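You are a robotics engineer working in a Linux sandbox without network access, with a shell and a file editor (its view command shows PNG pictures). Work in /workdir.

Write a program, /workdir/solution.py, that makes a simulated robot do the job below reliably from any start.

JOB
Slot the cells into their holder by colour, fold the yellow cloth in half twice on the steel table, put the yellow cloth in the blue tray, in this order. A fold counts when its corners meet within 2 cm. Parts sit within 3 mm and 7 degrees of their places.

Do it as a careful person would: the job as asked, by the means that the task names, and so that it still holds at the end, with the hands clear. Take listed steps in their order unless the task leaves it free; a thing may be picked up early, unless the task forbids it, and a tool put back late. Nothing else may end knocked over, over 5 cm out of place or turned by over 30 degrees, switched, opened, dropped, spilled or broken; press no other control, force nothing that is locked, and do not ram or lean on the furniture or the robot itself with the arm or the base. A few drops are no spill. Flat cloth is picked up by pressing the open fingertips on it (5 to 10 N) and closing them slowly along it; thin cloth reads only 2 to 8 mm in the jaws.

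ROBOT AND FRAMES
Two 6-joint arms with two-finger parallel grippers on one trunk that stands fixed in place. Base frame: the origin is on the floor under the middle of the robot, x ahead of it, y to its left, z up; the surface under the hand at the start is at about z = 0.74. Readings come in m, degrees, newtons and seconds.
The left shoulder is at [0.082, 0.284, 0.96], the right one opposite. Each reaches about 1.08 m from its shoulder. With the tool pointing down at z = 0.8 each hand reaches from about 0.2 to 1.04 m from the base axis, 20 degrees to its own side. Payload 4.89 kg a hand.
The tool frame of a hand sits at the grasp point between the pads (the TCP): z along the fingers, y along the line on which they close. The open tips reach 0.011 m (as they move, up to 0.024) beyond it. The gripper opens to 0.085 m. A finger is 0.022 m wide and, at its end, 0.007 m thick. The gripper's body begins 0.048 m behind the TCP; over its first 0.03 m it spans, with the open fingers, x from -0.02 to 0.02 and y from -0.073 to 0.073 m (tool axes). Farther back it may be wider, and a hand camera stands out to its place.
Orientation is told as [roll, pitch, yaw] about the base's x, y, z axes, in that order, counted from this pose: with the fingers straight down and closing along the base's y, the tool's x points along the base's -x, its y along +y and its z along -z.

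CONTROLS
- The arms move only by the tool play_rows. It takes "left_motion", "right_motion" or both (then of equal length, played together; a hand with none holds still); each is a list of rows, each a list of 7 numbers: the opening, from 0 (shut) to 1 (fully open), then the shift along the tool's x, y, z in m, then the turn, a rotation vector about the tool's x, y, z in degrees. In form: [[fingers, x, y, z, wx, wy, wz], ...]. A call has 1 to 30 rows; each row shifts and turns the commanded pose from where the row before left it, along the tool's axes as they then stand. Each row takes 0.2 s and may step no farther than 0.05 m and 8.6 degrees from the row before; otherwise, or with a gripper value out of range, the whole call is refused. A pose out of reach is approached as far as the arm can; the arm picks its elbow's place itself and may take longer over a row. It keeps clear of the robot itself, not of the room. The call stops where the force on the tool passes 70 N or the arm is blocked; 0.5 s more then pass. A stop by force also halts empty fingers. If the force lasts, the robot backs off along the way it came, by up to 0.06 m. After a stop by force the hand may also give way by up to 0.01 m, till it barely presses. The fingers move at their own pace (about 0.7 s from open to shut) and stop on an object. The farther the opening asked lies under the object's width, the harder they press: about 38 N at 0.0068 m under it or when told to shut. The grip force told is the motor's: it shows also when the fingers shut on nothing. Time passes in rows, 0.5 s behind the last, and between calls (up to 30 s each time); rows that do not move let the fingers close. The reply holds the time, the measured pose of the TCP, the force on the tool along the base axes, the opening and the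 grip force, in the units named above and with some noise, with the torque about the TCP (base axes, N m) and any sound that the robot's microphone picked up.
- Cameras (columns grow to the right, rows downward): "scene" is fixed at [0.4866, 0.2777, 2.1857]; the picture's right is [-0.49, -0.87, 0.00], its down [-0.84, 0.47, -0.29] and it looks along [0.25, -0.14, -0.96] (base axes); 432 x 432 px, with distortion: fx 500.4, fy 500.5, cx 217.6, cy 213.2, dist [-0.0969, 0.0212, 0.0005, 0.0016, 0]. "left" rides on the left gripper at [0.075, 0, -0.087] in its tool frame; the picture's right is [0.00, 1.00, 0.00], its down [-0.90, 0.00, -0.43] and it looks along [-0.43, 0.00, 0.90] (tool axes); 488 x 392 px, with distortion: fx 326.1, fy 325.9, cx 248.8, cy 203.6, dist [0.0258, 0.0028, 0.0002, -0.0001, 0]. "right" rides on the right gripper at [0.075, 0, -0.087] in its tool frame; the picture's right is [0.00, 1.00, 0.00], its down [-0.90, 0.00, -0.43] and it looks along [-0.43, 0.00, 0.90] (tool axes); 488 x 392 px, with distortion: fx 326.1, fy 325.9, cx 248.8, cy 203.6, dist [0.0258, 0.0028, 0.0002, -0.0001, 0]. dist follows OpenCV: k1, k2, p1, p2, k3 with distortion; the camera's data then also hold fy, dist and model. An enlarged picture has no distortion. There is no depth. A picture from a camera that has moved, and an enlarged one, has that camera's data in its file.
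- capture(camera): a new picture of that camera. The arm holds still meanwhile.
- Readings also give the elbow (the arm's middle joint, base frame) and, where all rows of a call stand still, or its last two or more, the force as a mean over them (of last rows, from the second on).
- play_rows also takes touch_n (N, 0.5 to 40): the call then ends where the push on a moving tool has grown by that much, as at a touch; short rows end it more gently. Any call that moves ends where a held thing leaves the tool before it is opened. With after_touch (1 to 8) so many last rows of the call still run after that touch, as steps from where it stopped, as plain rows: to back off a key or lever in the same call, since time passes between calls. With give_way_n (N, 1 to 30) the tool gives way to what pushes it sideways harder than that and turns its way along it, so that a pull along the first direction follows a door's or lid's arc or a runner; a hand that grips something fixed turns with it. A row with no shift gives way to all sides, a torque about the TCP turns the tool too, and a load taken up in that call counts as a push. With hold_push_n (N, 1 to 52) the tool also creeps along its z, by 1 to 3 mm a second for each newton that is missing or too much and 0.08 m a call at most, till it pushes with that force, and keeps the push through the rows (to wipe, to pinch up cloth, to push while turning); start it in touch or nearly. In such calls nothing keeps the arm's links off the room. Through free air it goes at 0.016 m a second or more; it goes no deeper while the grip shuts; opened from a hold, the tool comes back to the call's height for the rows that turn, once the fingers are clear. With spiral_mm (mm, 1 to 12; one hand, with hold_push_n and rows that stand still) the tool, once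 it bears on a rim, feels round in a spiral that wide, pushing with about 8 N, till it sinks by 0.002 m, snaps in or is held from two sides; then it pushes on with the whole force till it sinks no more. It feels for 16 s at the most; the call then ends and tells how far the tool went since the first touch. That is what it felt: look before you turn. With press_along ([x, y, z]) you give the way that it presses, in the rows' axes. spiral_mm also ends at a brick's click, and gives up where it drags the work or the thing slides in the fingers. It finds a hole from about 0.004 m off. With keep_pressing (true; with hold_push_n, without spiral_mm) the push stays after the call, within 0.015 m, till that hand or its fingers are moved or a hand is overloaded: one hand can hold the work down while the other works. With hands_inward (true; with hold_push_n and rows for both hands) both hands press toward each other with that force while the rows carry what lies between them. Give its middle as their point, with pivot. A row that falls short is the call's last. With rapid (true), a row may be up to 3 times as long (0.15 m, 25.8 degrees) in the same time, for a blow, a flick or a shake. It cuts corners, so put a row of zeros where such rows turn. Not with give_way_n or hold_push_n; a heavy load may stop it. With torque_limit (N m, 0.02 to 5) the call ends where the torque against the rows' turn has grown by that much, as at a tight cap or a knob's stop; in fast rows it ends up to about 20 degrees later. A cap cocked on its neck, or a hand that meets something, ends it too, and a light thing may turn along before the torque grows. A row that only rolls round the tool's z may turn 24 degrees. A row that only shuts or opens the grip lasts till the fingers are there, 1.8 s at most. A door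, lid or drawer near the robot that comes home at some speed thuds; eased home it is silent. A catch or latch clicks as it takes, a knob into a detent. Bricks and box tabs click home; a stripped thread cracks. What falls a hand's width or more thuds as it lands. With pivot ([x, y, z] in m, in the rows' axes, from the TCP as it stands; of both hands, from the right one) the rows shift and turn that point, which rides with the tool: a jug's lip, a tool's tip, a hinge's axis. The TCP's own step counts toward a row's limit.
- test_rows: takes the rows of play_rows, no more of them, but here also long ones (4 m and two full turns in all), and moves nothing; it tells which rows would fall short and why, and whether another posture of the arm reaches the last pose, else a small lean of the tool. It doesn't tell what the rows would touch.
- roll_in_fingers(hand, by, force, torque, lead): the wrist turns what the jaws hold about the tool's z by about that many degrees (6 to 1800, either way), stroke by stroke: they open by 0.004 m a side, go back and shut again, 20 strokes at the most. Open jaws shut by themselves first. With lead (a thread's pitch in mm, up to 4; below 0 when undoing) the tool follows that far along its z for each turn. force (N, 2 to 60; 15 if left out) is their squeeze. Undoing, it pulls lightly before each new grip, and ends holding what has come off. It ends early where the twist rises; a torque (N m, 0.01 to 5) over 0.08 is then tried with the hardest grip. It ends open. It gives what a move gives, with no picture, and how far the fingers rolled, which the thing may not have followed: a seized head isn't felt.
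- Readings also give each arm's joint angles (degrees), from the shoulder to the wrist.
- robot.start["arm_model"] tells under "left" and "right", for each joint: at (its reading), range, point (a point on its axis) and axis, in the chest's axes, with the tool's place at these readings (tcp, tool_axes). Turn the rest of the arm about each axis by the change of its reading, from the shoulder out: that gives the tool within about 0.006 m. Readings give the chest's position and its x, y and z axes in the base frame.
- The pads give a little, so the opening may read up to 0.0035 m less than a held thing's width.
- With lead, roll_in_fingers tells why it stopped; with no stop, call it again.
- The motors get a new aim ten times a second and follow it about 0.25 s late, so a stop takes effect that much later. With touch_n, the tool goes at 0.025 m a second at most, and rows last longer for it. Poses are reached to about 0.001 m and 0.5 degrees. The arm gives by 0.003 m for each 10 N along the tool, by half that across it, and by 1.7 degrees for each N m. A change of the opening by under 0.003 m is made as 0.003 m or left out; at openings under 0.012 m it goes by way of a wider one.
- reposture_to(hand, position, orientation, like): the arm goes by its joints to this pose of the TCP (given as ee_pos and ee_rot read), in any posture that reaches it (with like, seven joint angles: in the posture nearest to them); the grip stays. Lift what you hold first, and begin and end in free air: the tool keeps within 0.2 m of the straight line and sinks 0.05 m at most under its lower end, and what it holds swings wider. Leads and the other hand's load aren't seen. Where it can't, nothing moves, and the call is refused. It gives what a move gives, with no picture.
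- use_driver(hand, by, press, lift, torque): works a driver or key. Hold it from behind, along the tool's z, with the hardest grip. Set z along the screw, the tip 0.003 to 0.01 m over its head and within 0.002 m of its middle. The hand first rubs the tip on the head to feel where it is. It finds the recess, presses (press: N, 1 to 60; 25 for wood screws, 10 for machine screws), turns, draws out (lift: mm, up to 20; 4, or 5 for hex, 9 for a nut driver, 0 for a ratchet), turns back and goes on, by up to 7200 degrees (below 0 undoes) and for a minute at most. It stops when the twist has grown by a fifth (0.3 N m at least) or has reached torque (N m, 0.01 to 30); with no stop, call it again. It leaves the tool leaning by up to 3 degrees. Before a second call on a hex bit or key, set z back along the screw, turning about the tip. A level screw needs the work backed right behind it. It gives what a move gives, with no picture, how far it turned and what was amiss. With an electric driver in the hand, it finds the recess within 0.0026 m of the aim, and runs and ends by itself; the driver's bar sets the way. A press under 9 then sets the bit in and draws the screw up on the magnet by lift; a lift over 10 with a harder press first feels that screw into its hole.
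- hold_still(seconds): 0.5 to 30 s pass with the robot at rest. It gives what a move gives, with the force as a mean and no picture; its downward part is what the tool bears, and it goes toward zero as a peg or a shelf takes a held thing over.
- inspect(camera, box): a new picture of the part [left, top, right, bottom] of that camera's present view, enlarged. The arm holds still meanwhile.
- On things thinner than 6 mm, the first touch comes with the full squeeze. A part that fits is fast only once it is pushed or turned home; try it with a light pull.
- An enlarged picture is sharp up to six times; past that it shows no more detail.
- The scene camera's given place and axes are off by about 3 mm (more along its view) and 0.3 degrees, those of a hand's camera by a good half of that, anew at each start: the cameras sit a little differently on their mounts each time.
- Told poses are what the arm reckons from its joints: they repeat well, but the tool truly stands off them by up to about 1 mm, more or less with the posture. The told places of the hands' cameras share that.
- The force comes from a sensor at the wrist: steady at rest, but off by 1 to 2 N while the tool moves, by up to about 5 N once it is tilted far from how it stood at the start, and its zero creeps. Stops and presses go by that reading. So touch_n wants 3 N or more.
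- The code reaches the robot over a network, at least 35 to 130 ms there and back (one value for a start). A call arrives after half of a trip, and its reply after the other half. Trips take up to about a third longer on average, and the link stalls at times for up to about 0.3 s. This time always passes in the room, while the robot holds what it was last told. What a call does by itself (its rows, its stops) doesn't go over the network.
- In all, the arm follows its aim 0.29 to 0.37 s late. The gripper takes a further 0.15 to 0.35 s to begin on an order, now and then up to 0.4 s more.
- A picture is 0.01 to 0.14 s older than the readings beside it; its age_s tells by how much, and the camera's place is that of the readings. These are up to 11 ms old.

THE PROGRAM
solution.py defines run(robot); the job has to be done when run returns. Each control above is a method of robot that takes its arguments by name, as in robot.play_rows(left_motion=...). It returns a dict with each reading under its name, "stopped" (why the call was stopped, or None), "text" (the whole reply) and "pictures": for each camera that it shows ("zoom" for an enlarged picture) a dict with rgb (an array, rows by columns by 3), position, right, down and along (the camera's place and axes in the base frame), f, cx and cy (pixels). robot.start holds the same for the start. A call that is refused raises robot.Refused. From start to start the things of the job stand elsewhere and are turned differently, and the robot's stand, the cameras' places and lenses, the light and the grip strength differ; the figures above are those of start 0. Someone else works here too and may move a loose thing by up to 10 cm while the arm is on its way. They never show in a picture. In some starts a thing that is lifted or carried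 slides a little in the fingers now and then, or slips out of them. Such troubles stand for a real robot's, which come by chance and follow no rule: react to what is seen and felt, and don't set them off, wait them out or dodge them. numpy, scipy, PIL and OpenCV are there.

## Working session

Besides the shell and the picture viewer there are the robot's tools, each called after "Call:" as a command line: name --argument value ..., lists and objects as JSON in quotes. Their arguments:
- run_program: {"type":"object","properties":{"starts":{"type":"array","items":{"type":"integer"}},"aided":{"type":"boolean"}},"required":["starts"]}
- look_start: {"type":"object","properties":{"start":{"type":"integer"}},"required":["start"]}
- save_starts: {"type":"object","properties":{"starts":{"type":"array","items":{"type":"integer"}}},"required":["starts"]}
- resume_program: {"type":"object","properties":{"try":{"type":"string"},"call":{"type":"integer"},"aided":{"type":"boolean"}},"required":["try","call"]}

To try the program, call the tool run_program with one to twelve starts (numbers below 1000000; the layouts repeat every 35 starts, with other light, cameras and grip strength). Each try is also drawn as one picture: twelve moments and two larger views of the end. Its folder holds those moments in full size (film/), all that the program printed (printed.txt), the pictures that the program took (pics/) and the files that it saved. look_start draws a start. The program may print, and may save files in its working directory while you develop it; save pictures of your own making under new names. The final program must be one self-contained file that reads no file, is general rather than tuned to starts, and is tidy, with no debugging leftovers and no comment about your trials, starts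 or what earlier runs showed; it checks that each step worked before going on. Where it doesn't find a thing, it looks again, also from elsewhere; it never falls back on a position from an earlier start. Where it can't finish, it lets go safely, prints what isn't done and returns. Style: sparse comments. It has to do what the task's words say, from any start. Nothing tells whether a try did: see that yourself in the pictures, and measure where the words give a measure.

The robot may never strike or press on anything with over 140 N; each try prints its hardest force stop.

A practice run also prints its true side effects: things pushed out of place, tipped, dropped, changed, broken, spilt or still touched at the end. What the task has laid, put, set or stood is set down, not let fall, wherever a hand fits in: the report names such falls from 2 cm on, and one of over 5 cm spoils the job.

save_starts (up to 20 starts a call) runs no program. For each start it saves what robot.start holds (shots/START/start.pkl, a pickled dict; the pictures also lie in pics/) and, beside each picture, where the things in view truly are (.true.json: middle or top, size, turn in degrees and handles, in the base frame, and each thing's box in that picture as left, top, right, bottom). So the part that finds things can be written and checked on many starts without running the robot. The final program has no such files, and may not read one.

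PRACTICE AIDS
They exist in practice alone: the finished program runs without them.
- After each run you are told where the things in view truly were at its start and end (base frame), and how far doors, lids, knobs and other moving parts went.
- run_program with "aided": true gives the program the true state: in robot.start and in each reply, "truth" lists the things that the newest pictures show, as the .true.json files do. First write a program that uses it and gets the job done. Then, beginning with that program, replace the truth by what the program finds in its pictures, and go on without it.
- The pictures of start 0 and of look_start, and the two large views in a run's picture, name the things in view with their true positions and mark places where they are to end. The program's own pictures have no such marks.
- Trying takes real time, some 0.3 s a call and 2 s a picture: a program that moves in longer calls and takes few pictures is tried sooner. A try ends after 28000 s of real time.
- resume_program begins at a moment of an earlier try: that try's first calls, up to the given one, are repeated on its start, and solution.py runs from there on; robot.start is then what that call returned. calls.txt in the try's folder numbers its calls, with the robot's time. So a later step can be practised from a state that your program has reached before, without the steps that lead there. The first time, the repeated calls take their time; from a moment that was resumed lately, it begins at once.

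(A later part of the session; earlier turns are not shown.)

```bash
cd /workdir && ls && wc -l src/*.py && cat build.sh && cat src/a_base.py src/b_sight.py
```

```text
__pycache__
build.sh
dev
pics
runs
shots
solution.py
src
start0
view
  294 src/a_base.py
  251 src/b_sight.py
  108 src/c_bench.py
  305 src/d_cells.py
   96 src/e_outline.py
  437 src/f_cloth.py
   17 src/z_run.py
 1508 total
#!/bin/bash
# build.sh [final | extra files...]
cd /workdir
if [ "$1" = final ]; then cat src/*.py | grep -v '#dbg$' > solution.py; else cat src/*.py dev/dbg.py "$@" > solution.py; fi
python3 -m py_compile solution.py && wc -l solution.py
"""Slots the cells into their holder, folds the cloth twice and lays it in the tray."""
import contextlib
import itertools

import cv2
import numpy as np
from scipy import ndimage
from scipy.optimize import linear_sum_assignment, minimize
from scipy.spatial.transform import Rotation

HANDS = ("left", "right")
SIDE = {"left": 1, "right": -1}
UP = np.array([0.0, 0.0, 1.0])
OPEN = 0.085


class Trouble(Exception):
    """A step did not work."""


# ---------------------------------------------------------------- geometry

def unit(v):
    return np.asarray(v, float) / np.linalg.norm(v)


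def heading(degrees):
    return np.array([np.cos(np.radians(degrees)), np.sin(np.radians(degrees))])


def bearing(v):
    return float(np.degrees(np.arctan2(v[1], v[0])))


def wrap(degrees, period=360):
    return (degrees + period / 2) % period - period / 2


def across(v):
    return np.array([-v[1], v[0]])


def at(xy, z):
    xy = np.asarray(xy, float)[..., :2]
    return np.concatenate([xy, np.broadcast_to(z, xy.shape[:-1])[..., None]], -1)


def turn(axis, degrees):
    return Rotation.from_euler(axis, degrees, degrees=True).as_matrix()


def downward(yaw=0.0, lean=0.0):
    """Fingers down; a positive lean takes the wrist toward the camera's side."""
    return turn("z", yaw) @ turn("y", -lean) @ np.diag([-1.0, 1.0, -1.0])


def forward(hand, dip, yaw=0.0, toe=0.0):
    """Fingers ahead and dipped, one above the other, the camera on the outer side."""
    s = SIDE[hand]
    return turn("z", yaw) @ turn("y", dip) @ turn("z", -s * toe) @ turn("y", -90) @ downward(-90 * s)


def tip_length(width):
    f = width / OPEN
    return 0.0245 - 0.0135 * f * (0.2 + 0.8 * f)


def by_tips(point, rot, width=0.0):
    """The pose that puts the middle of the fingertips at the point."""
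    return np.asarray(point, float) - rot[:, 2] * tip_length(width), rot


# ---------------------------------------------------------------- pictures

# Columns: brightness, red over green, yellow over blue; all of logarithms.
TONES = np.array([[1 / 3, 1, 0.5], [1 / 3, -1, 0.5], [1 / 3, 0, -1]], np.float32)


def read(image, pixels):
    flat = np.asarray(pixels, np.float32).reshape(-1, 2)
    padded = np.pad(flat, ((0, -len(flat) % 512), (0, 0))).reshape(-1, 512, 2)
    got = cv2.remap(image, padded, None, cv2.INTER_LINEAR, borderMode=cv2.BORDER_REPLICATE)
    return got.reshape(-1, *image.shape[2:])[:len(flat)].reshape(np.shape(pixels)[:-1] + image.shape[2:])


class View:
    """A picture with its camera."""

    def __init__(self, picture, fingers=False):
        self.tones = np.log(np.asarray(picture["rgb"], np.float32) + 6) @ TONES
        self.origin = np.array(picture["position"], float)
        self.axes = np.array([picture["right"], picture["down"], picture["along"]], float)
        self.focal = np.array([picture["f"], picture.get("fy", picture["f"])], float)
        self.centre = np.array([picture["cx"], picture["cy"]], float)
        self.dist = np.zeros(5) if picture.get("dist") is None else np.array(picture["dist"], float)
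        self.size = np.array(self.tones.shape[1::-1])
        self.fingers = fingers

    def slopes(self, points):
        c = (np.asarray(points, float) - self.origin) @ self.axes.T
        return np.clip(c[..., :2] / np.maximum(c[..., 2:], 1e-3), -1.5, 1.5)

    def project(self, points):
        n = self.slopes(points)
        x, y = n[..., 0], n[..., 1]
        k1, k2, p1, p2, k3 = self.dist
        r = x * x + y * y
        bent = np.stack([x * k + 2 * p1 * x * y + p2 * (r + 2 * x * x),
                         y * k + 2 * p2 * x * y + p1 * (r + 2 * y * y)], -1)
        return bent * self.focal + self.centre

    def on_plane(self, pixels, z):
        n = ((np.asarray(pixels, float) - self.centre) / self.focal).reshape(-1, 1, 2)
        n = cv2.undistortPoints(n, np.eye(3), self.dist).reshape(-1, 2)
        rays = at(n, 1.0) @ self.axes
        return self.origin + rays * ((z - self.origin[2]) / rays[:, 2:])

    def shows(self, points):
        px = self.project(points)
        inside = ((px >= 1) & (px <= self.size - 2)).all(-1)
        if self.fingers:
            n = self.slopes(points)
            inside &= (n[..., 1] < 0.085) | (np.abs(n[..., 0]) < 0.3)
        return inside

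    def sample(self, points):
        return read(self.tones, self.project(points))

    def scale(self, point):
        """Pixels to the metre at the point."""
        return self.focal[0] / np.linalg.norm(point - self.origin)


class Grid:
    """A regular grid on a level plane; rows run along x, columns along y."""

    def __init__(self, low, high, step):
        self.low, self.step = np.array(low, float), step
        shape = np.ceil((np.array(high) - self.low) / step).astype(int)
        self.xy = self.low + step * np.stack(np.meshgrid(*map(np.arange, shape), indexing="ij"), -1)

    def picture(self, view, z):
        points = at(self.xy, z)
        return view.sample(points), view.shows(points)

    def place(self, index):
        return self.low + self.step * np.asarray(index, float)

    def index(self, xy):
        return np.round((np.asarray(xy)[..., :2] - self.low) / self.step).astype(int)


# ---------------------------------------------------------------- the robot

class Arms:
    """Moves the hands through poses in the base frame."""

    def __init__(self, robot):
        self.robot = robot
        self.state = dict(robot.start)
        self.opening = {h: min(OPEN, self.width(h)) for h in HANDS}
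        self.model = robot.start["arm_model"]
        self.first = {h: (self.pose(h), View(robot.start["pictures"][h])) for h in HANDS}

    def call(self, name, **args):
        try:
            reply = getattr(self.robot, name)(**args)
        except self.robot.Refused as refusal:
            raise Trouble(f"a call was refused: {refusal}") from None
        self.state.update(reply)
        return reply

    def pose(self, hand):
        tilt = turn("xyz", self.state[hand + "_ee_rot"])
        return np.array(self.state[hand + "_ee_pos"], float), tilt @ downward()

    def width(self, hand):
        return self.state[hand + "_gripper_width"]

    def force(self, hand):
        return np.array(self.state[hand + "_contact_force"], float)

    def joints(self, hand, position, rot):
        """The stretch left in the arm (m) and the angles of its first and last wrist joint."""
        s = SIDE[hand]
        base = np.array(self.model[hand]["point"][0]) + self.state["chest position"]
        wrist = position - 0.242 * rot[:, 2] - base
        swing = np.arctan2(wrist[1], wrist[0]) + s * np.arcsin(min(1.0, 0.134 / np.hypot(*wrist[:2])))
        out = np.array([np.cos(swing), np.sin(swing), 0.0])
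        link = unit(np.cross(rot[:, 2], np.cross(UP, out)))
        reach = wrist - 0.1 * link
        span = np.hypot(reach @ out, reach[2])
        elbow = np.arccos(np.clip((span ** 2 - 0.425 ** 2 - 0.392 ** 2) / (2 * 0.425 * 0.392), -1, 1))
        shoulder = np.arctan2(reach @ out, reach[2]) - np.arctan2(0.392 * np.sin(elbow), 0.425 + 0.392 * np.cos(elbow))
        bend = shoulder + elbow + np.pi / 2 - np.arctan2(link @ out, link[2])
        roll = s * np.arctan2(-rot[:, 1] @ link, -rot[:, 0] @ link)
        return 0.817 - span, np.degrees(bend), np.degrees(roll)

    def reaches(self, hand, position, rot, spare=0.012):
        slack, bend, roll = self.joints(hand, position, rot)
        return spare < slack < 0.6 and bend < 270 and abs(roll) < 168

    def apart(self, poses):
        """Whether the wrists and cameras of two hands that point down keep clear of each other."""
        parts = []
        for hand, (position, rot, *_) in poses.items():
            out = unit(at(position - self.model[hand]["point"][0], 0.0))
            parts.append(position + np.array([0 * out, -0.1 * out, 0.08 * rot[:, 0]]))
        return len(parts) < 2 or np.linalg.norm(parts[0][:, None] - parts[1], axis=-1).min() > 0.105

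    def leg(self, hand, start, end):
        """The turn from one pose to another, rolling the way that the wrist allows."""
        (p0, r0), (p1, r1) = start, end
        z = r0.T @ r1[:, 2]
        axis = np.cross(UP, z)
        tilt = axis / max(np.linalg.norm(axis), 1e-9) * np.arctan2(np.linalg.norm(axis), z[2])
        rest = Rotation.from_rotvec(tilt).as_matrix().T @ r0.T @ r1
        roll = bearing(rest[:2, 0])

        def between(f, roll):
            return p0 + f * (p1 - p0), r0 @ Rotation.from_rotvec(f * tilt).as_matrix() @ turn("z", f * roll)

        mean = (self.joints(hand, p0, r0)[2] + self.joints(hand, p1, r1)[2]) / 2
        roll = min(roll, roll - np.copysign(360, roll),
                   key=lambda r: abs(self.joints(hand, *between(0.5, r))[2] - mean))
        return lambda f: between(f, roll), np.hypot(roll, np.degrees(np.linalg.norm(tilt)))

    def drawn_in(self, poses):
        """The poses, brought back toward the robot till the arms are long enough for all of them."""
        for back in np.arange(0, 0.3, 0.004):
            nearer = {h: (position - [back, 0, 0], rot) for h, (position, rot) in poses.items()}
            if all(self.joints(h, *pose)[0] > 0.01 for h, pose in nearer.items()):
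                return nearer
        return poses

    def move(self, *ways, step=0.045, swing=8.0, rest=0, roughly=False, **options):
        """Each way holds for some hands (position, rotation[, opening]); None keeps a part as it is."""
        hands = [h for h in HANDS if any(h in way for way in ways)]
        now = {h: self.pose(h) for h in hands}
        rows, places = {h: [] for h in hands}, {h: [] for h in hands}
        for way in (*ways, *[{}] * rest):
            ends, legs, count = {}, {}, way.get("rows", 1)
            for h in hands:
                goal = way.get(h, (None, None))
                ends[h] = tuple(old if new is None else np.asarray(new, float) for old, new in zip(now[h], goal))
                if len(goal) > 2:
                    self.opening[h] = goal[2]
            for h, end in (self.drawn_in(ends) if roughly else ends).items():
                legs[h], angle = self.leg(h, now[h], end)
                length = np.linalg.norm(end[0] - now[h][0])
                count = max(count, int(np.ceil(max(length / way.get("step", step), angle / swing))))
            for h, i in itertools.product(hands, range(count)):
                (p0, r0), now[h] = now[h], legs[h]((i + 1) / count)
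                twist = Rotation.from_matrix(r0.T @ now[h][1]).as_rotvec(degrees=True)
                rows[h].append([self.opening[h] / OPEN, *(r0.T @ (now[h][0] - p0)), *twist])
                places[h].append(now[h][0])
        for i in range(0, len(rows[hands[0]]), 30):
            motion = {h + "_motion": np.round(rows[h][i:i + 30], 7).tolist() for h in hands}
            reply = self.call("play_rows", **motion, **options)
            if reply["stopped"] and "touch_n" in options:
                return True
            if reply["stopped"]:
                raise Trouble(reply["stopped"])
            missed = max(np.linalg.norm(self.pose(h)[0] - places[h][:i + 30][-1]) for h in hands)
            if missed > 0.012 and "hold_push_n" not in options:
                note("SHORT", {h: (places[h][:i + 30][-1], self.pose(h)[0]) for h in hands}, [l for l in reply["text"].split("\n") if "reach" in l or "force" in l])  #dbg
                raise Trouble("a hand fell short of its goal")
        return False

    def look(self, hand, fingers=True):
        return View(self.call("capture", camera=hand)["pictures"][hand], fingers)

    def zoom(self, hand, point, radius):
        """An enlarged picture of what lies within the radius of the point."""
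        position, rot = self.pose(hand)
        (p0, r0), whole = self.first[hand]
        seen = p0 + r0 @ rot.T @ (point - position)
        half = whole.focal[0] * radius / np.linalg.norm(seen - whole.origin) * whole.size / whole.size[1]
        half = np.clip(half, whole.size / 12, whole.size / 2 - 1)
        middle = np.clip(whole.project(seen), half, whole.size - half)
        box = [int(round(v)) for v in (*(middle - half), *(middle + half))]
        return View(self.call("inspect", camera=hand, box=box)["pictures"]["zoom"])

    def viewpoint(self, hand, point, distance, yaw=0.0, lean=0.0):
        """A pose from which the point shows clear of the fingers; it leans more where reach is short."""
        (p0, r0), whole = self.first[hand]
        offset = r0.T @ (whole.origin - p0 + distance * unit(whole.axes[2] - 0.19 * whole.axes[1]))
        for extra in range(0, 45, 5):
            rot = downward(yaw, lean + extra)
            position = point - rot @ offset
            if self.reaches(hand, position, rot):
                return position, rot
        return None


# ---------------------------------------------------------------- fitting shapes to pictures

def contrast(view, ends, blur):
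    """The step in tone across each of the segments; blur is in pixels."""
    image = cv2.GaussianBlur(view.tones, (0, 0), blur)
    px = view.project(ends).astype(np.float32)
    start, run = px[..., :1, :], px[..., 1:, :] - px[..., :1, :]
    normal = run[..., ::-1] * np.float32([-blur, blur]) / (np.linalg.norm(run, axis=-1, keepdims=True) + 1e-6)
    spots = start + np.linspace(0.15, 0.85, 6, dtype=np.float32)[:, None] * run
    steps = read(image, spots + normal) - read(image, spots - normal)
    halves = steps[..., :3, :].mean(-2), steps[..., 3:, :].mean(-2)
    agreed = np.sqrt(np.maximum((halves[0] * halves[1]) @ np.float32([1, 0.5, 0.3]), 0))
    return agreed / (agreed + 0.06)


def search(score, start, spans, first=9, blur=0.0006, finest=0.00035):
    """The best parameters on grids that shrink along with the blur (m) handed to score."""
    best, spans, count = np.array(start, float), np.array(spans, float), np.broadcast_to(first, len(start))
    for _ in range(6):
        axes = [np.linspace(-s, s, n) if s else [0.0] for s, n in zip(spans, count)]
        trials = best + np.array(list(itertools.product(*axes)))
        values = score(trials, max(blur, finest))
        best = trials[np.argmax(values)]
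        spans, count, blur = spans * 2.6 / (count - 1), np.full(len(best), 5), blur * 0.7
    return best, float(values.max())


def ring(length, width):
    """The sides of a level rectangle about the origin."""
    corners = at(np.array([[-1, -1], [1, -1], [1, 1], [-1, 1]]) * [length / 2, width / 2], 0.0)
    return np.stack([corners, np.roll(corners, -1, 0)], 1)


def placed(shape, origins, rots):
    return np.einsum("nij,...j->n...i", rots, shape) + origins.reshape(len(rots), *[1] * (shape.ndim - 1), 3)


def fit_level(view, shape, xy, z, yaw, reach, swing, **options):
    """Fits segments that lie on a level plane; gives their place, turn and score."""
    scale = view.scale(at(xy, z))

    def score(trials, blur):
        ends = placed(shape, at(trials[:, :2], z), turn("z", trials[:, 2:]))
        return (contrast(view, ends, max(0.8, blur * scale)) * view.shows(ends).all(-1)).mean(-1)

    best, value = search(score, [*xy[:2], yaw], [reach, reach, swing], **options)
    return best[:2], best[2], value


def is_cloth(t):
    return (t[..., 2] > 0.6) & (np.abs(t[..., 1] - 0.14 * t[..., 2]) < 0.16)


def is_wood(t):
    return (np.abs(t[..., 2] - 0.65) < 0.33) & (np.abs(t[..., 1] - 0.5 * t[..., 2]) < 0.11)


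def is_blue(t):
    return (t[..., 2] < -0.3) & (t[..., 1] < -0.1)


def disc(radius):
    size = 2 * int(round(radius)) + 1
    return cv2.getStructuringElement(cv2.MORPH_ELLIPSE, (size, size))


def vote(views, grid, z, test):
    """Where most of the views that show a spot of the plane pass the test there."""
    tally = 0
    for view in views:
        tones, shown = grid.picture(view, z)
        tally = tally + shown * (2 * test(tones) - 1)
    return tally > 0


def outlines(mask, grid, closing=0.004, opening=0.003):
    """The outlines of the mask's patches in the base frame, the largest first."""
    mask = cv2.morphologyEx(mask.astype(np.uint8), cv2.MORPH_CLOSE, disc(closing / grid.step))
    mask = cv2.morphologyEx(mask, cv2.MORPH_OPEN, disc(opening / grid.step))
    found = cv2.findContours(mask, cv2.RETR_EXTERNAL, cv2.CHAIN_APPROX_NONE)[0]
    return [grid.place(c[:, 0, ::-1]).astype(np.float32) for c in sorted(found, key=cv2.contourArea, reverse=True)]


def bounds(outline):
    """The middle of the smallest rectangle round the points, its sizes along x and y, and its turn."""
    middle, size, angle = cv2.minAreaRect(np.float32(outline))
    yaw = wrap(angle, 90)
    return np.array(middle), np.array(size if round((angle - yaw) / 90) % 2 == 0 else size[::-1]), yaw


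# ---------------------------------------------------------------- the table and what stands on it

ROOM = Grid((0.35, -0.85), (1.25, 0.85), 0.002)
HOLDER = np.array([0.096, 0.208, 0.026])
HOLES = at([(x, 0.0403 * k) for x in (0.0265, -0.0157) for k in (2, 1, 0, -1, -2)], 0.0)
TAGS = HOLES - [0.0142, 0, 0]
SLOTS = np.concatenate([ring(0.0138, 0.0138)[None] + HOLES[:, None, None],
                        ring(0.010, 0.022)[None] + TAGS[:, None, None]], 1)


def find_edge(views, top, limit):
    """The x of the table's front edge, which lies nearer than the limit."""
    total = count = 0
    for view in views:
        tones, shown = ROOM.picture(view, top)
        shown = ndimage.binary_erosion(shown, iterations=4)
        total = total + shown * np.clip(ndimage.gaussian_filter1d(tones[..., 0], 1.5, 0, order=1), -0.03, 0.03)
        count = count + shown
    x = ROOM.xy[:, 0, 0]
    return float(x[np.argmax(np.abs((total / np.maximum(count, 1)).sum(1)) * (x < limit))])


def find_tray(views, top):
    """Its middle and turn; the cloth may cut it into two patches."""
    patches = outlines(vote(views, ROOM, top + 0.02, is_blue), ROOM, opening=0.006)[:5]
    for parts in (*itertools.combinations(patches, 2), *itertools.combinations(patches, 1)):
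        middle, size, yaw = bounds(np.vstack(parts))
        if size.min() > 0.2 and size.max() < 0.255 and max(map(cv2.contourArea, parts)) > 0.005:
            return middle, yaw
    return None


def find_holder(views, top):
    """Wooden patches of the holder's size, the nearest first."""
    found = [bounds(o) for o in outlines(vote(views, ROOM, top + HOLDER[2], is_wood), ROOM, 0.012, 0.012)]
    found = [(middle + heading(yaw) * (size[0] - HOLDER[0]) / 2, yaw)
             for middle, size, yaw in found if np.abs(size - HOLDER[:2]).max() < 0.04]
    return sorted(found, key=lambda f: f[0][0])


def table_tone(view, point):
    """The tone of the bare table round the point."""
    around = at(Grid(point[:2] - 0.07, point[:2] + 0.07, 0.004).xy, point[2])
    tones = view.sample(around)[view.shows(around)]
    grey = tones[np.abs(tones[:, 1:]).max(1) < 0.2]
    return np.median(grey, 0) if len(grey) else np.array([4.5, 0.0, 0.0])


# ---------------------------------------------------------------- cells

# A cell's frame sits in the middle of its cap's top; the label faces -x.
CELL, CAP, TALL = 0.0122, 0.0113, 0.048
SIDES = at([heading(180 + 90 * k) for k in range(4)], 0.0).round()


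def box(upper, lower):
    """The edges of a stretch of the cell, and the normals of the two faces at each."""
    edges, normals = [], []
    for side, after in zip(SIDES, np.roll(SIDES, -1, 0)):
        a, b = (side - after) * CELL / 2, (side + after) * CELL / 2
        edges += [(a - upper * UP, b - upper * UP), (b - upper * UP, b - lower * UP), (a - lower * UP, b - lower * UP)]
        normals += [(side, UP), (side, after), (side, -UP)]
    return np.array(edges), np.array(normals)


CAP_BOX, GLASS_BOX = box(0, CAP), box(CAP, TALL)
LABEL = ring(0.0052, 0.0111) @ turn("y", 90) + [-0.0063, 0, -0.0171]


def box_score(view, shape, origins, rots, blur):
    ends, normals = placed(shape[0], origins, rots), placed(shape[1], 0 * origins, rots)
    sight = view.origin - ends[:, :, :1]
    facing = (normals * sight).sum(-1).max(-1) / np.linalg.norm(sight[:, :, 0], axis=-1)
    weight = np.clip(facing * 8, 0, 1) * view.shows(ends).all(-1)
    steps = contrast(view, ends, max(0.7, blur * view.scale(origins[0])))
    return (steps * weight).sum(-1) / np.maximum(weight.sum(-1), 5)


def cap_tone(view, origin, rot):
    spots = at(list(itertools.product((-0.0025, 0, 0.0025), repeat=2)), 0.0)
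    return np.median(view.sample(origin + spots @ rot.T), 0)


def unlike(a, b):
    return float(np.linalg.norm((np.asarray(a) - b) * [0.6, 1, 0.7]))


def fit_cap(views, origin, yaw, reach, swing, **options):
    """Fits a cap whose top is level and at the origin's height."""
    def score(trials, blur):
        origins, rots = at(trials[:, :2], origin[2]), turn("z", trials[:, 2:])
        return np.mean([box_score(v, CAP_BOX, origins, rots, blur) for v in views], 0)

    best, value = search(score, [*origin[:2], yaw], [reach, reach, swing], **options)
    return at(best, origin[2]), best[2], value


def cap_spots(views, grid, z):
    """Places on the plane where the views agree on a square of a cap's size, the clearest first."""
    half, span = CELL / 2 / grid.step, np.arange(-8, 9.0)
    total, count = 0, 0
    for view in views:
        tones, shown = grid.picture(view, z)
        shown = ndimage.binary_erosion(shown, iterations=6)
        answers = []
        for yaw in range(0, 90, 15):
            sides = []
            for normal in map(heading, yaw + 90 * np.arange(4)):
                out = span[:, None] * normal[0] + span * normal[1] - half
                along = span[:, None] * normal[1] - span * normal[0]
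                kernel = out * np.exp(-out ** 2 / 1.2 - (along / (0.75 * half)) ** 4)
                kernel = np.where(kernel > 0, kernel / kernel[kernel > 0].sum(), kernel / -kernel[kernel < 0].sum())
                step = cv2.filter2D(tones, -1, kernel.astype(np.float32))
                sides.append(np.log1p(np.sqrt(step ** 2 @ np.float32([1, 0.5, 0.3])) / 0.03))
            answers.append(shown * (np.mean(sides, 0) + np.min(sides, 0)) / 2)
        total, count = total + np.array(answers), count + shown
    total = total / (count + 0.4)
    best = total.max(0)
    peaks = np.argwhere((best == ndimage.maximum_filter(best, int(3 * half))) & (best > 0.9))
    return [(at(grid.place(p), z), 15.0 * total[:, p[0], p[1]].argmax(), best[tuple(p)])
            for p in sorted(peaks, key=lambda p: -best[tuple(p)])]


def lettering(view, origin, rot):
    """For each side of the cell, how much dark print shows where a label would be; nan if unseen."""
    marks = np.full(4, np.nan)
    u, z = np.meshgrid(np.linspace(-0.005, 0.005, 50), np.linspace(-0.0143, -0.0198, 28))
    for k, side in enumerate(SIDES):
        points = origin + (side * CELL / 2 + u[..., None] * np.cross(UP, side) + z[..., None] * UP) @ rot.T
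        if rot @ side @ unit(view.origin - points[14, 25]) > 0.22 and view.shows(points).all():
            patch = cv2.GaussianBlur(view.sample(points)[..., 0], (0, 0), 0.8)
            marks[k] = cv2.morphologyEx(patch, cv2.MORPH_BLACKHAT, np.ones((1, 11), np.uint8))[4:-4].mean()
    return marks


def body_side(view, origin, yaw):
    """For a lying cell, how well its glass fits in each of the four ways that it may point."""
    rots = turn("z", yaw + 90 * np.arange(4)[:, None]) @ turn("y", -90)
    return box_score(view, GLASS_BOX, origin - CELL / 2 * UP + CAP / 2 * rots[:, :, 2], rots, 0.0004)


def between_fingers(view, position, rot):
    """How far along the tool's y the picture shows the middle of the jaws."""
    y = np.arange(-200, 201) * 0.0001
    face = np.array([[(0.011, v, z) for v in y] for z in np.linspace(0.005, 0.012, 10)])
    slope = ndimage.gaussian_filter1d(view.sample(position + face @ rot.T)[..., 0].mean(0), 2, order=1)
    middles, out = np.arange(170, 231), np.arange(72, 140)
    return y[middles[np.argmin([slope[m + out] @ slope[m - out] for m in middles])]]


def fit_label(view, origin, rot, way, reach):
    """How far along the way the held cell's label shows from where it should be."""
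    shape = np.concatenate([LABEL, CAP_BOX[0][[0, 2]]]) @ rot.T

    def score(trials, blur):
        return contrast(view, shape + (origin + trials * way)[:, None, None], blur * view.scale(origin)).mean(-1)

    best, value = search(score, [0.0], [reach], first=61, blur=0.0002, finest=0.00015)
    return best[0], value
```

```bash
cd /workdir && cat src/c_bench.py src/d_cells.py
```

```text
# ---------------------------------------------------------------- the workplace

# Points round the gripper and its camera, in the tool frame.
HULL = np.array(list(itertools.product([0.1], (-0.03, 0.03), (-0.11, -0.065)))
                + list(itertools.product((-0.03, 0.03), (-0.073, 0.073), [-0.05]))
                + list(itertools.product((-0.06, 0.06), (-0.06, 0.06), [-0.2])))


class Bench:
    """Knows where the table, the holder and the tray are."""

    def __init__(self, arms):
        self.arms, self.top = arms, 0.74
        self.edge = self.tray = self.holder = self.tags = None

    def explore(self):
        views = []
        for shift in ((0, 0, 0), (0.05, -0.1, 0.05), (-0.1, 0.1, 0.08)):
            views += self.overview(np.array(shift))
            self.tray = find_tray(views, self.top)
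            if self.tray and find_holder(views, self.top):
                break
        else:
            raise Trouble("the tray or the holder is not in sight")
        self.edge = find_edge(views, self.top, self.tray[0][0] - 0.13)
        self.feel_top([self.edge + 0.035, self.tray[0][1]])
        self.edge = find_edge(views, self.top, self.tray[0][0] - 0.13)
        self.study_holder(views)
        note("bench", self.top, self.edge, self.tray, self.holder)  #dbg

    def overview(self, shift=(0, 0, 0)):
        views = []
        for x, y in ((0.56, 0.2), (0.68, -0.02), (0.62, -0.24)):
            self.arms.move({h: (np.add([x, y + 0.3 * SIDE[h], self.top + 0.38], shift), downward(0, -5), OPEN)
                            for h in HANDS})
            views += [self.arms.look(h) for h in HANDS]
        return views

    def parked(self, hand):
        return np.array([0.5, 0.52 * SIDE[hand], self.top + 0.3]), downward()

    def withdraw(self, hand):
        """Opens the hand a little and takes it up and away; a step that fails does not end this."""
        arms = self.arms
        position, rot = arms.pose(hand)
        goals = [(None, None, 0.022)] * (arms.opening[hand] < 0.02)
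        if position[2] < self.top + 0.06 and abs(rot[2, 2]) < 0.6:
            position = position - [0.03, 0, 0]
            goals.append((position, None))
        if position[2] < self.top + 0.16:
            goals.append((at(position, self.top + 0.16), None))
        for goal in (*goals, (*self.parked(hand), OPEN)):
            with contextlib.suppress(Trouble):
                arms.move({hand: goal}, rest=2 * (goal[0] is None), roughly=goal[0] is not None)

    def feel_top(self, xy):
        arms = self.arms
        arms.move({"right": (at(xy, self.top + 0.12), downward(), 0.0)}, {"right": (at(xy, self.top + 0.05), None)})
        if not arms.move({"right": (at(xy, self.top), None)}, step=0.003, touch_n=4):
            raise Trouble("the table is not where it seemed")
        self.top = arms.pose("right")[0][2] - tip_length(0)
        arms.move({"right": (at(xy, self.top + 0.15), None)}, {"right": (*self.parked("right"), OPEN)})

    def feel_edge(self, y):
        arms, z = self.arms, self.top + 0.012
        arms.move({"right": ([self.edge - 0.035, y, z + 0.1], downward(), 0.0)}, {"right": ([self.edge - 0.035, y, z + 0.025], None)})
        early = arms.move({"right": ([self.edge - 0.03, y, z], None)}, step=0.005, touch_n=5)
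        if early or not arms.move({"right": ([self.edge + 0.01, y, z], None)}, step=0.004, touch_n=4):
            raise Trouble("the table's edge is not where it seemed")
        self.edge = arms.pose("right")[0][0] + 0.011
        note("edge", self.edge)  #dbg
        arms.move({"right": ([self.edge - 0.03, y, z], None)}, {"right": ([self.edge - 0.03, y, z + 0.15], None)})

    def study_holder(self, views):
        """Reads the places of the holes and the colours of their tags from close by."""
        z = self.top + HOLDER[2]
        for xy, yaw in find_holder(views, self.top):
            view = self.view_of("left", at(xy, z), 0.24, -5)
            xy, yaw, score = fit_level(view, SLOTS.reshape(-1, 2, 3), xy, z, yaw, 0.014, 6, first=(21, 21, 7), blur=0.001)
            note("holder", xy, yaw, score)  #dbg
            if score > 0.5:
                self.holder = at(xy, z), yaw
                if self.tags is None:
                    table = table_tone(view, at(xy - [0.05, 0], self.top))
                    self.tags = [cap_tone(view, p, np.eye(3)) - table for p in at(xy, z) + TAGS @ turn("z", yaw).T]
                return
        raise Trouble("the holder's holes cannot be made out")

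    def hole(self, slot):
        return self.holder[0] + turn("z", self.holder[1]) @ HOLES[slot]

    def on_holder(self, point, margin=0.0):
        return (np.abs((point - self.holder[0]) @ turn("z", self.holder[1]))[:2] < HOLDER[:2] / 2 + margin).all()

    def allows(self, hand, position, rot):
        """Whether the pose is in reach and clear of the sloping leaflet behind the holder."""
        hull = position + HULL @ rot.T
        limit = self.holder[0][0] + 0.06 + 0.33 * (hull[:, 2] - self.top)
        return self.arms.reaches(hand, position, rot) and (hull[:, 0] < limit).all()

    def view_of(self, hand, point, distance, lean, yaw=0.0):
        pose = self.arms.viewpoint(hand, point, distance, yaw, lean)
        if pose is None:
            raise Trouble("no place to look from")
        self.arms.move({hand: (*pose, OPEN)})
        return self.arms.look(hand)


# ---------------------------------------------------------------- slotting the cells

JAWS = 0.022
GRIP = 0.013
HOVER = 0.06
LEANS = range(0, 36, 5)


class Cell:
    """The middle of the cap's upper face, and the hand's yaw that has the camera on the label's
    side or, if the cell lies, at the cap's end."""

    def __init__(self, origin, yaw, lying=False):
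        self.origin, self.yaw, self.lying = origin, yaw, lying

    def turned(self, degrees):
        return Cell(self.origin, self.yaw + degrees, self.lying)

    def tips(self):
        if self.lying:
            return self.origin + at(heading(self.yaw) * (GRIP - CAP / 2), -0.0045)
        return self.origin - GRIP * UP

    def grasp(self, lean, rise=0.0):
        return by_tips(self.tips() + rise * UP, downward(self.yaw, lean), CELL)

    def footprint(self):
        along = np.linspace(0, TALL - CAP, 5) * self.lying
        return self.origin[:2] + along[:, None] * heading(self.yaw)


class Cells:
    def __init__(self, arms, bench):
        self.arms, self.bench = arms, bench
        self.seen, self.missing = {}, list(range(len(HOLES)))
        self.held = None

    def slot_all(self, cloth):
        """If a cell is nowhere to be seen, the cloth is drawn aside."""
        for shift in ((0, -0.07), (-0.08, 0.02), (0.09, 0), None):
            for slot in list(self.missing):
                self.slot(slot)
            self.check()
            if not self.missing:
                return
            self.survey()
            if shift and not set(self.missing) <= set(self.seen):
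                cloth.draw_aside(np.array(shift))
        raise Trouble(f"{len(self.missing)} of the cells are not in their holes")

    def slot(self, slot):
        troubles = 0
        for _ in range(8):
            try:
                if slot not in self.seen:
                    self.survey()
                if slot not in self.seen or self.advance(slot):
                    return
            except Trouble as trouble:
                print("Trying a cell again:", trouble)
                note("TROUBLE", slot, trouble)  #dbg
                self.let_go()
                self.seen.pop(slot, None)
                troubles += 1
                if troubles == 3:
                    return

    def advance(self, slot):
        """Slots the cell or, where no one grip serves for that, sets it down in a better way."""
        cell = self.examine(slot)
        goal = Cell(self.bench.hole(slot) + 0.03 * UP, self.bench.holder[1])
        direct = [lean for lean in LEANS if self.can("left", cell, lean) and self.can("left", goal, lean)]
        note("slot", slot, cell.origin, cell.yaw, cell.lying, direct[:1], self.room(slot, cell))  #dbg
        if direct and not cell.lying and self.room(slot, cell) > 0:
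            self.insert(slot, direct[0], self.pick("left", slot, cell, direct[0], labelled=True))
            self.missing.remove(slot)
            return True
        turns = (0, 180) if cell.lying else (0, 90, 180, 270)
        grips = [(hand, k, lean) for hand in HANDS for lean in LEANS for k in turns if self.can(hand, cell.turned(k), lean)]
        if not grips:
            raise Trouble("a cell is out of reach")
        upright = [g for g in grips if g[1:] == (0, 30)] if cell.lying else []
        hand, k, lean = max(upright or grips, key=lambda g: min(0, self.room(slot, cell.turned(g[1]))))
        self.pick(hand, slot, cell.turned(k), lean)
        if upright:
            self.held = hand, False, lean - 90
            self.seen[slot] = self.put_down((150, -150, 130, -130))
        else:
            self.seen[slot] = self.put_down((k, k - 30, k + 30, k - 60, k + 60)).turned(-k)
        if hand == "right":
            self.travel(hand, *self.bench.parked(hand))
        return False

    def can(self, hand, cell, lean):
        return all(self.bench.allows(hand, *cell.grasp(lean, rise)) for rise in (0, HOVER))

    def others(self, slot=None):
        return np.vstack([[9.0, 9.0]] + [cell.footprint() for s, cell in self.seen.items() if s != slot])

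    def room(self, slot, cell):
        """The gap between the open fingers and the nearest other cell."""
        near = np.abs((self.others(slot) - cell.tips()[:2]) @ turn("z", cell.yaw)[:2, :2])
        return np.linalg.norm(np.maximum(near - [0.011, JAWS / 2 + 0.007], 0), axis=1).min() - 0.009

    def survey(self):
        """Finds the cells that are not yet slotted and tells them apart by the tags' colours."""
        bench, views = self.bench, []
        middle = bench.holder[0]
        for x, ys in ((bench.edge + 0.1, (0.27, 0.09, -0.09, -0.27)), (middle[0] - 0.04, (-0.27, -0.09, 0.09, 0.27))):
            views += [bench.view_of("left", np.array([x, middle[1] + y, bench.top]), 0.36, -10) for y in ys]
        grid = Grid((bench.edge - 0.01, middle[1] - 0.42), (middle[0] + 0.08, middle[1] + 0.42), 0.0015)
        self.seen = {}
        for height in (TALL, CELL):
            wanted = [slot for slot in self.missing if slot not in self.seen]
            if wanted:
                self.seen.update(self.match(views, grid, height, wanted))

    def match(self, views, grid, height, wanted):
        bench, cells, costs = self.bench, [], []
        spots = [s for s in cap_spots(views, grid, bench.top + height) if not bench.on_holder(s[0], 0.003)]
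        for origin, yaw, clarity in spots[:30]:
            near = [v for v in views if v.shows(origin)]
            origin, yaw, score = fit_cap(near, origin, yaw, 0.002, 15, first=5)
            tone = np.median([cap_tone(v, origin, np.eye(3)) - table_tone(v, at(origin, bench.top)) for v in near], 0)
            cells.append(Cell(origin, yaw, height < TALL))
            costs.append([min(unlike(tone, bench.tags[slot]) - 0.5 * clarity + 0.55, 0) for slot in wanted])
        pairs = zip(*linear_sum_assignment(np.reshape(costs, (len(cells), len(wanted)))))
        pairs = list(pairs); note("match", height, [(wanted[j], *cells[i].origin[:2].round(3), round(costs[i][j], 2)) for i, j in pairs])  #dbg
        return {wanted[j]: cells[i] for i, j in pairs if costs[i][j] < 0}

    def has_colour(self, tone, slot):
        gaps = [unlike(tone, tag) for tag in self.bench.tags]
        return gaps[slot] < min(min(gaps) + 0.2, 0.6)

    def confirm(self, view, slot, cell):
        """Fits the cap in a close picture and checks its colour."""
        origin, yaw, score = fit_cap([view], cell.origin, cell.yaw, 0.007, 16, first=(21, 21, 5))
        tone = cap_tone(view, origin, np.eye(3)) - table_tone(view, at(origin, self.bench.top))
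        note("  confirm", origin, yaw, score, tone, unlike(tone, self.bench.tags[slot]))  #dbg
        if score < 0.45 or not self.has_colour(tone, slot):
            raise Trouble("it is not where it was")
        return Cell(origin, yaw, cell.lying)

    def examine(self, slot):
        """Looks at two sides at a time till it is plain where the label or the glass points."""
        cell = self.seen[slot]
        toward = bearing(cell.origin[:2] - [0.06, 0.3])
        aside = wrap(cell.yaw + 45 - toward, 90)
        marks, glass = np.full(4, np.nan), np.zeros(4)
        for angle in (toward + aside, toward + aside - np.copysign(90, aside)):
            pose = self.arms.viewpoint("left", at(cell.origin, self.bench.top + 0.035), 0.185, angle, 15)
            if pose is None:
                continue
            self.travel("left", *pose, JAWS)
            view = self.arms.zoom("left", cell.origin - 0.01 * UP, 0.055 if cell.lying else 0.03)
            cell = self.confirm(view, slot, cell)
            marks = np.fmax(marks, lettering(view, cell.origin, turn("z", cell.yaw)))
            glass += body_side(view, cell.origin, cell.yaw)
            if not cell.lying and np.nan_to_num(marks).max() > 0.06:
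                break
        note("  marks", marks, glass)  #dbg
        self.seen[slot] = cell.turned(90 * np.argmax(glass if cell.lying else np.nan_to_num(marks, nan=0.035)))
        return self.seen[slot]

    def travel(self, hand, position, rot, *opening):
        """Goes to the pose by a way that passes over the cells."""
        here, clear = self.arms.pose(hand)[0], self.bench.top + 0.125
        ways = [{hand: (at(here, clear), None)}] if here[2] < clear - 0.003 else []
        ways.append({hand: (at(position, max(position[2], clear)), rot, *opening)})
        if position[2] < clear:
            ways.append({hand: (position, None)})
        self.arms.move(*ways, rest=1)

    def pick(self, hand, slot, cell, lean, labelled=False):
        """Takes the cell by its cap; gives how far the fingertips are below its top."""
        arms = self.arms
        if hand == "right":
            self.travel("left", *self.bench.parked("left"))
        self.travel(hand, *cell.grasp(lean, HOVER), JAWS)
        view = arms.zoom(hand, cell.origin - 0.008 * UP, 0.025)
        cell = self.confirm(view, slot, cell)
        note("  label", lettering(view, cell.origin, turn("z", cell.yaw)))  #dbg
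        if labelled and not lettering(view, cell.origin, turn("z", cell.yaw))[0] > 0.04:
            raise Trouble("its label is on another side")
        position, rot = cell.grasp(lean)
        arms.move({hand: cell.grasp(lean, GRIP + 0.012)})
        arms.move({hand: (position, rot)}, step=0.005, touch_n=5)
        if arms.pose(hand)[0][2] > position[2] + 0.004:
            raise Trouble("the fingers met something")
        arms.move({hand: (None, None, 0.0)}, rest=1)
        note("  grip", arms.width(hand), arms.force(hand), (arms.pose(hand)[0] - position) @ turn("z", cell.yaw), Rotation.from_matrix(rot.T @ arms.pose(hand)[1]).as_rotvec(degrees=True))  #dbg
        if not 0.008 < arms.width(hand) < 0.014:
            raise Trouble("the fingers missed it")
        self.held = hand, cell.lying, lean
        del self.seen[slot]
        return GRIP + position[2] - arms.pose(hand)[0][2]

    def put_down(self, yaws):
        """Sets the held cell on a free spot near the table's edge."""
        arms, bench = self.arms, self.bench
        hand, lying, lean = self.held
        y = bench.holder[0][1] + (0 if hand == "left" else -0.1)
        spots = Grid((bench.edge + 0.05, y - 0.08), (bench.edge + (0.07 if lean < 0 else 0.12), y + 0.2), 0.01).xy.reshape(-1, 2)
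        gaps = np.linalg.norm(spots[:, None] - self.others(), axis=-1).min(1)
        order = np.argsort(0.01 * np.abs(spots[:, 1] - y) - np.minimum(gaps, 0.12))
        choices = (Cell(at(spot, bench.top + (CELL if lying else TALL)), yaw, lying) for spot in spots[order] for yaw in yaws)
        cell = next((c for c in choices if self.can(hand, c, lean)), None)
        if cell is None:
            raise Trouble("there is no place to set it down")
        self.travel(hand, *cell.grasp(lean, 0.014))
        touched = arms.move({hand: cell.grasp(lean, -0.012)}, step=0.003, touch_n=3.5)
        note("  put", touched, cell.origin, cell.yaw, lean, arms.pose(hand)[0] - cell.grasp(lean)[0])  #dbg
        if not touched or arms.width(hand) < 0.005:
            raise Trouble("it has left the fingers")
        self.release(hand)
        return cell

    def release(self, hand):
        self.held = None
        self.arms.move({hand: (None, None, JAWS)}, rest=2)
        self.arms.move({hand: (self.arms.pose(hand)[0] + 0.03 * UP, None)}, step=0.015)

    def let_go(self):
        if self.held and self.arms.width(self.held[0]) > 0.005:
            try:
                self.put_down((0, 30, -30, 150, -150))
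            except Trouble:
                pass
        self.held = None
        for hand in HANDS:
            if self.arms.pose(hand)[0][2] < self.bench.top + 0.12:
                self.release(hand)
        self.travel("right", *self.bench.parked("right"), OPEN)

    def aim(self, slot, lean, grip):
        """Sees the hole and the held cell in one picture; gives the cell's foot in the tool frame."""
        arms, bench = self.arms, self.bench
        hole, yaw = bench.hole(slot), bench.holder[1]
        self.travel("left", *Cell(hole + (TALL + 0.03) * UP, yaw).grasp(lean))
        position, rot = arms.pose("left")
        if arms.width("left") < 0.005:
            raise Trouble("it has left the fingers")
        view = arms.zoom("left", hole + 0.036 * UP, 0.038)
        xy, _, score = fit_level(view, SLOTS[slot] - HOLES[slot], hole, hole[2], yaw, 0.005, 0, first=21)
        tag = cap_tone(view, at(xy, hole[2]) + turn("z", yaw) @ (TAGS[slot] - HOLES[slot]), np.eye(3))
        note("  hole", xy - hole[:2], score, unlike(tag * [0, 1, 1], bench.tags[slot] * [0, 1, 1]))  #dbg
        if score < 0.65 or unlike(tag * [0, 1, 1], bench.tags[slot] * [0, 1, 1]) > 0.45:
            return None
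        upright = rot @ downward(0, lean).T
        origin = position + rot @ [0, between_fingers(view, position, rot), tip_length(CELL)] + grip * upright[:, 2]
        shift, firm = fit_label(view, origin, upright, upright[:, 0], 0.006)
        way = upright[:, 0]
        note("  held", between_fingers(view, position, rot), shift, firm, arms.width("left"))  #dbg
        if shift < -0.0022:
            way = upright[:, 2]
            shift, firm = fit_label(view, origin, upright, way, 0.011)
            note("  SLID", shift, firm)  #dbg
        bench.holder = bench.holder[0] + at(xy, hole[2]) - hole, yaw
        return (origin + shift * way - TALL * upright[:, 2] - position) @ rot

    def insert(self, slot, lean, grip):
        arms, bench = self.arms, self.bench
        foot = self.aim(slot, lean, grip)
        if foot is None:
            self.put_down((0, 30, -30))
            bench.study_holder(bench.overview())
            raise Trouble("the holder has moved")
        hole, rot = bench.hole(slot), downward(bench.holder[1], lean)

        def depth():
            position, now = arms.pose("left")
            return hole[2] - (position + now @ foot)[2]

        def miss():  #dbg
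            position, now = arms.pose("left"); return (position + now @ foot - hole) * 1000  #dbg
        arms.move({"left": (hole + 0.006 * UP - rot @ foot, rot)}, step=0.02, rest=1)
        note("  near", miss())  #dbg
        touched = arms.move({"left": (hole - 0.024 * UP - rot @ foot, rot)}, step=0.004, touch_n=5)
        note("  insert", touched, miss(), arms.force("left"))  #dbg
        if depth() < 0.015:
            arms.move({"left": (arms.pose("left")[0] - (0.021 - depth()) * UP, None)}, step=0.003, touch_n=10)
            note("  PUSH", miss(), arms.force("left"))  #dbg
        if depth() < 0.012 and arms.width("left") > 0.005:
            arms.call("play_rows", left_motion=[[0.0] * 7] * 3, hold_push_n=8, spiral_mm=3, press_along=(-UP @ rot).tolist())
            note("  SPIRAL", miss(), arms.force("left"), arms.state["stopped"])  #dbg
        if depth() < 0.012 or arms.width("left") < 0.005:
            raise Trouble("it missed its hole")
        self.release("left")

    def check(self):
        """Looks whether each hole has the cap of its colour standing over it."""
        bench = self.bench
        self.missing = []
        for slots in ((0, 1, 5, 6), (2, 3, 4, 7, 8, 9)):
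            tops = [bench.hole(slot) + 0.03 * UP for slot in slots]
            view = bench.view_of("left", np.mean(tops, 0), 0.2, -10)
            table = table_tone(view, at(bench.holder[0] - [0.06, 0, 0], bench.top))
            for slot, top in zip(slots, tops):
                origin, _, score = fit_cap([view], top, bench.holder[1], 0.004, 5, first=(13, 13, 3))
                tone = cap_tone(view, origin, np.eye(3)) - table
                note("  check", slot, origin - top, score, unlike(tone, bench.tags[slot]))  #dbg
                if score < 0.45 or not self.has_colour(tone, slot):
                    self.missing.append(slot)
```

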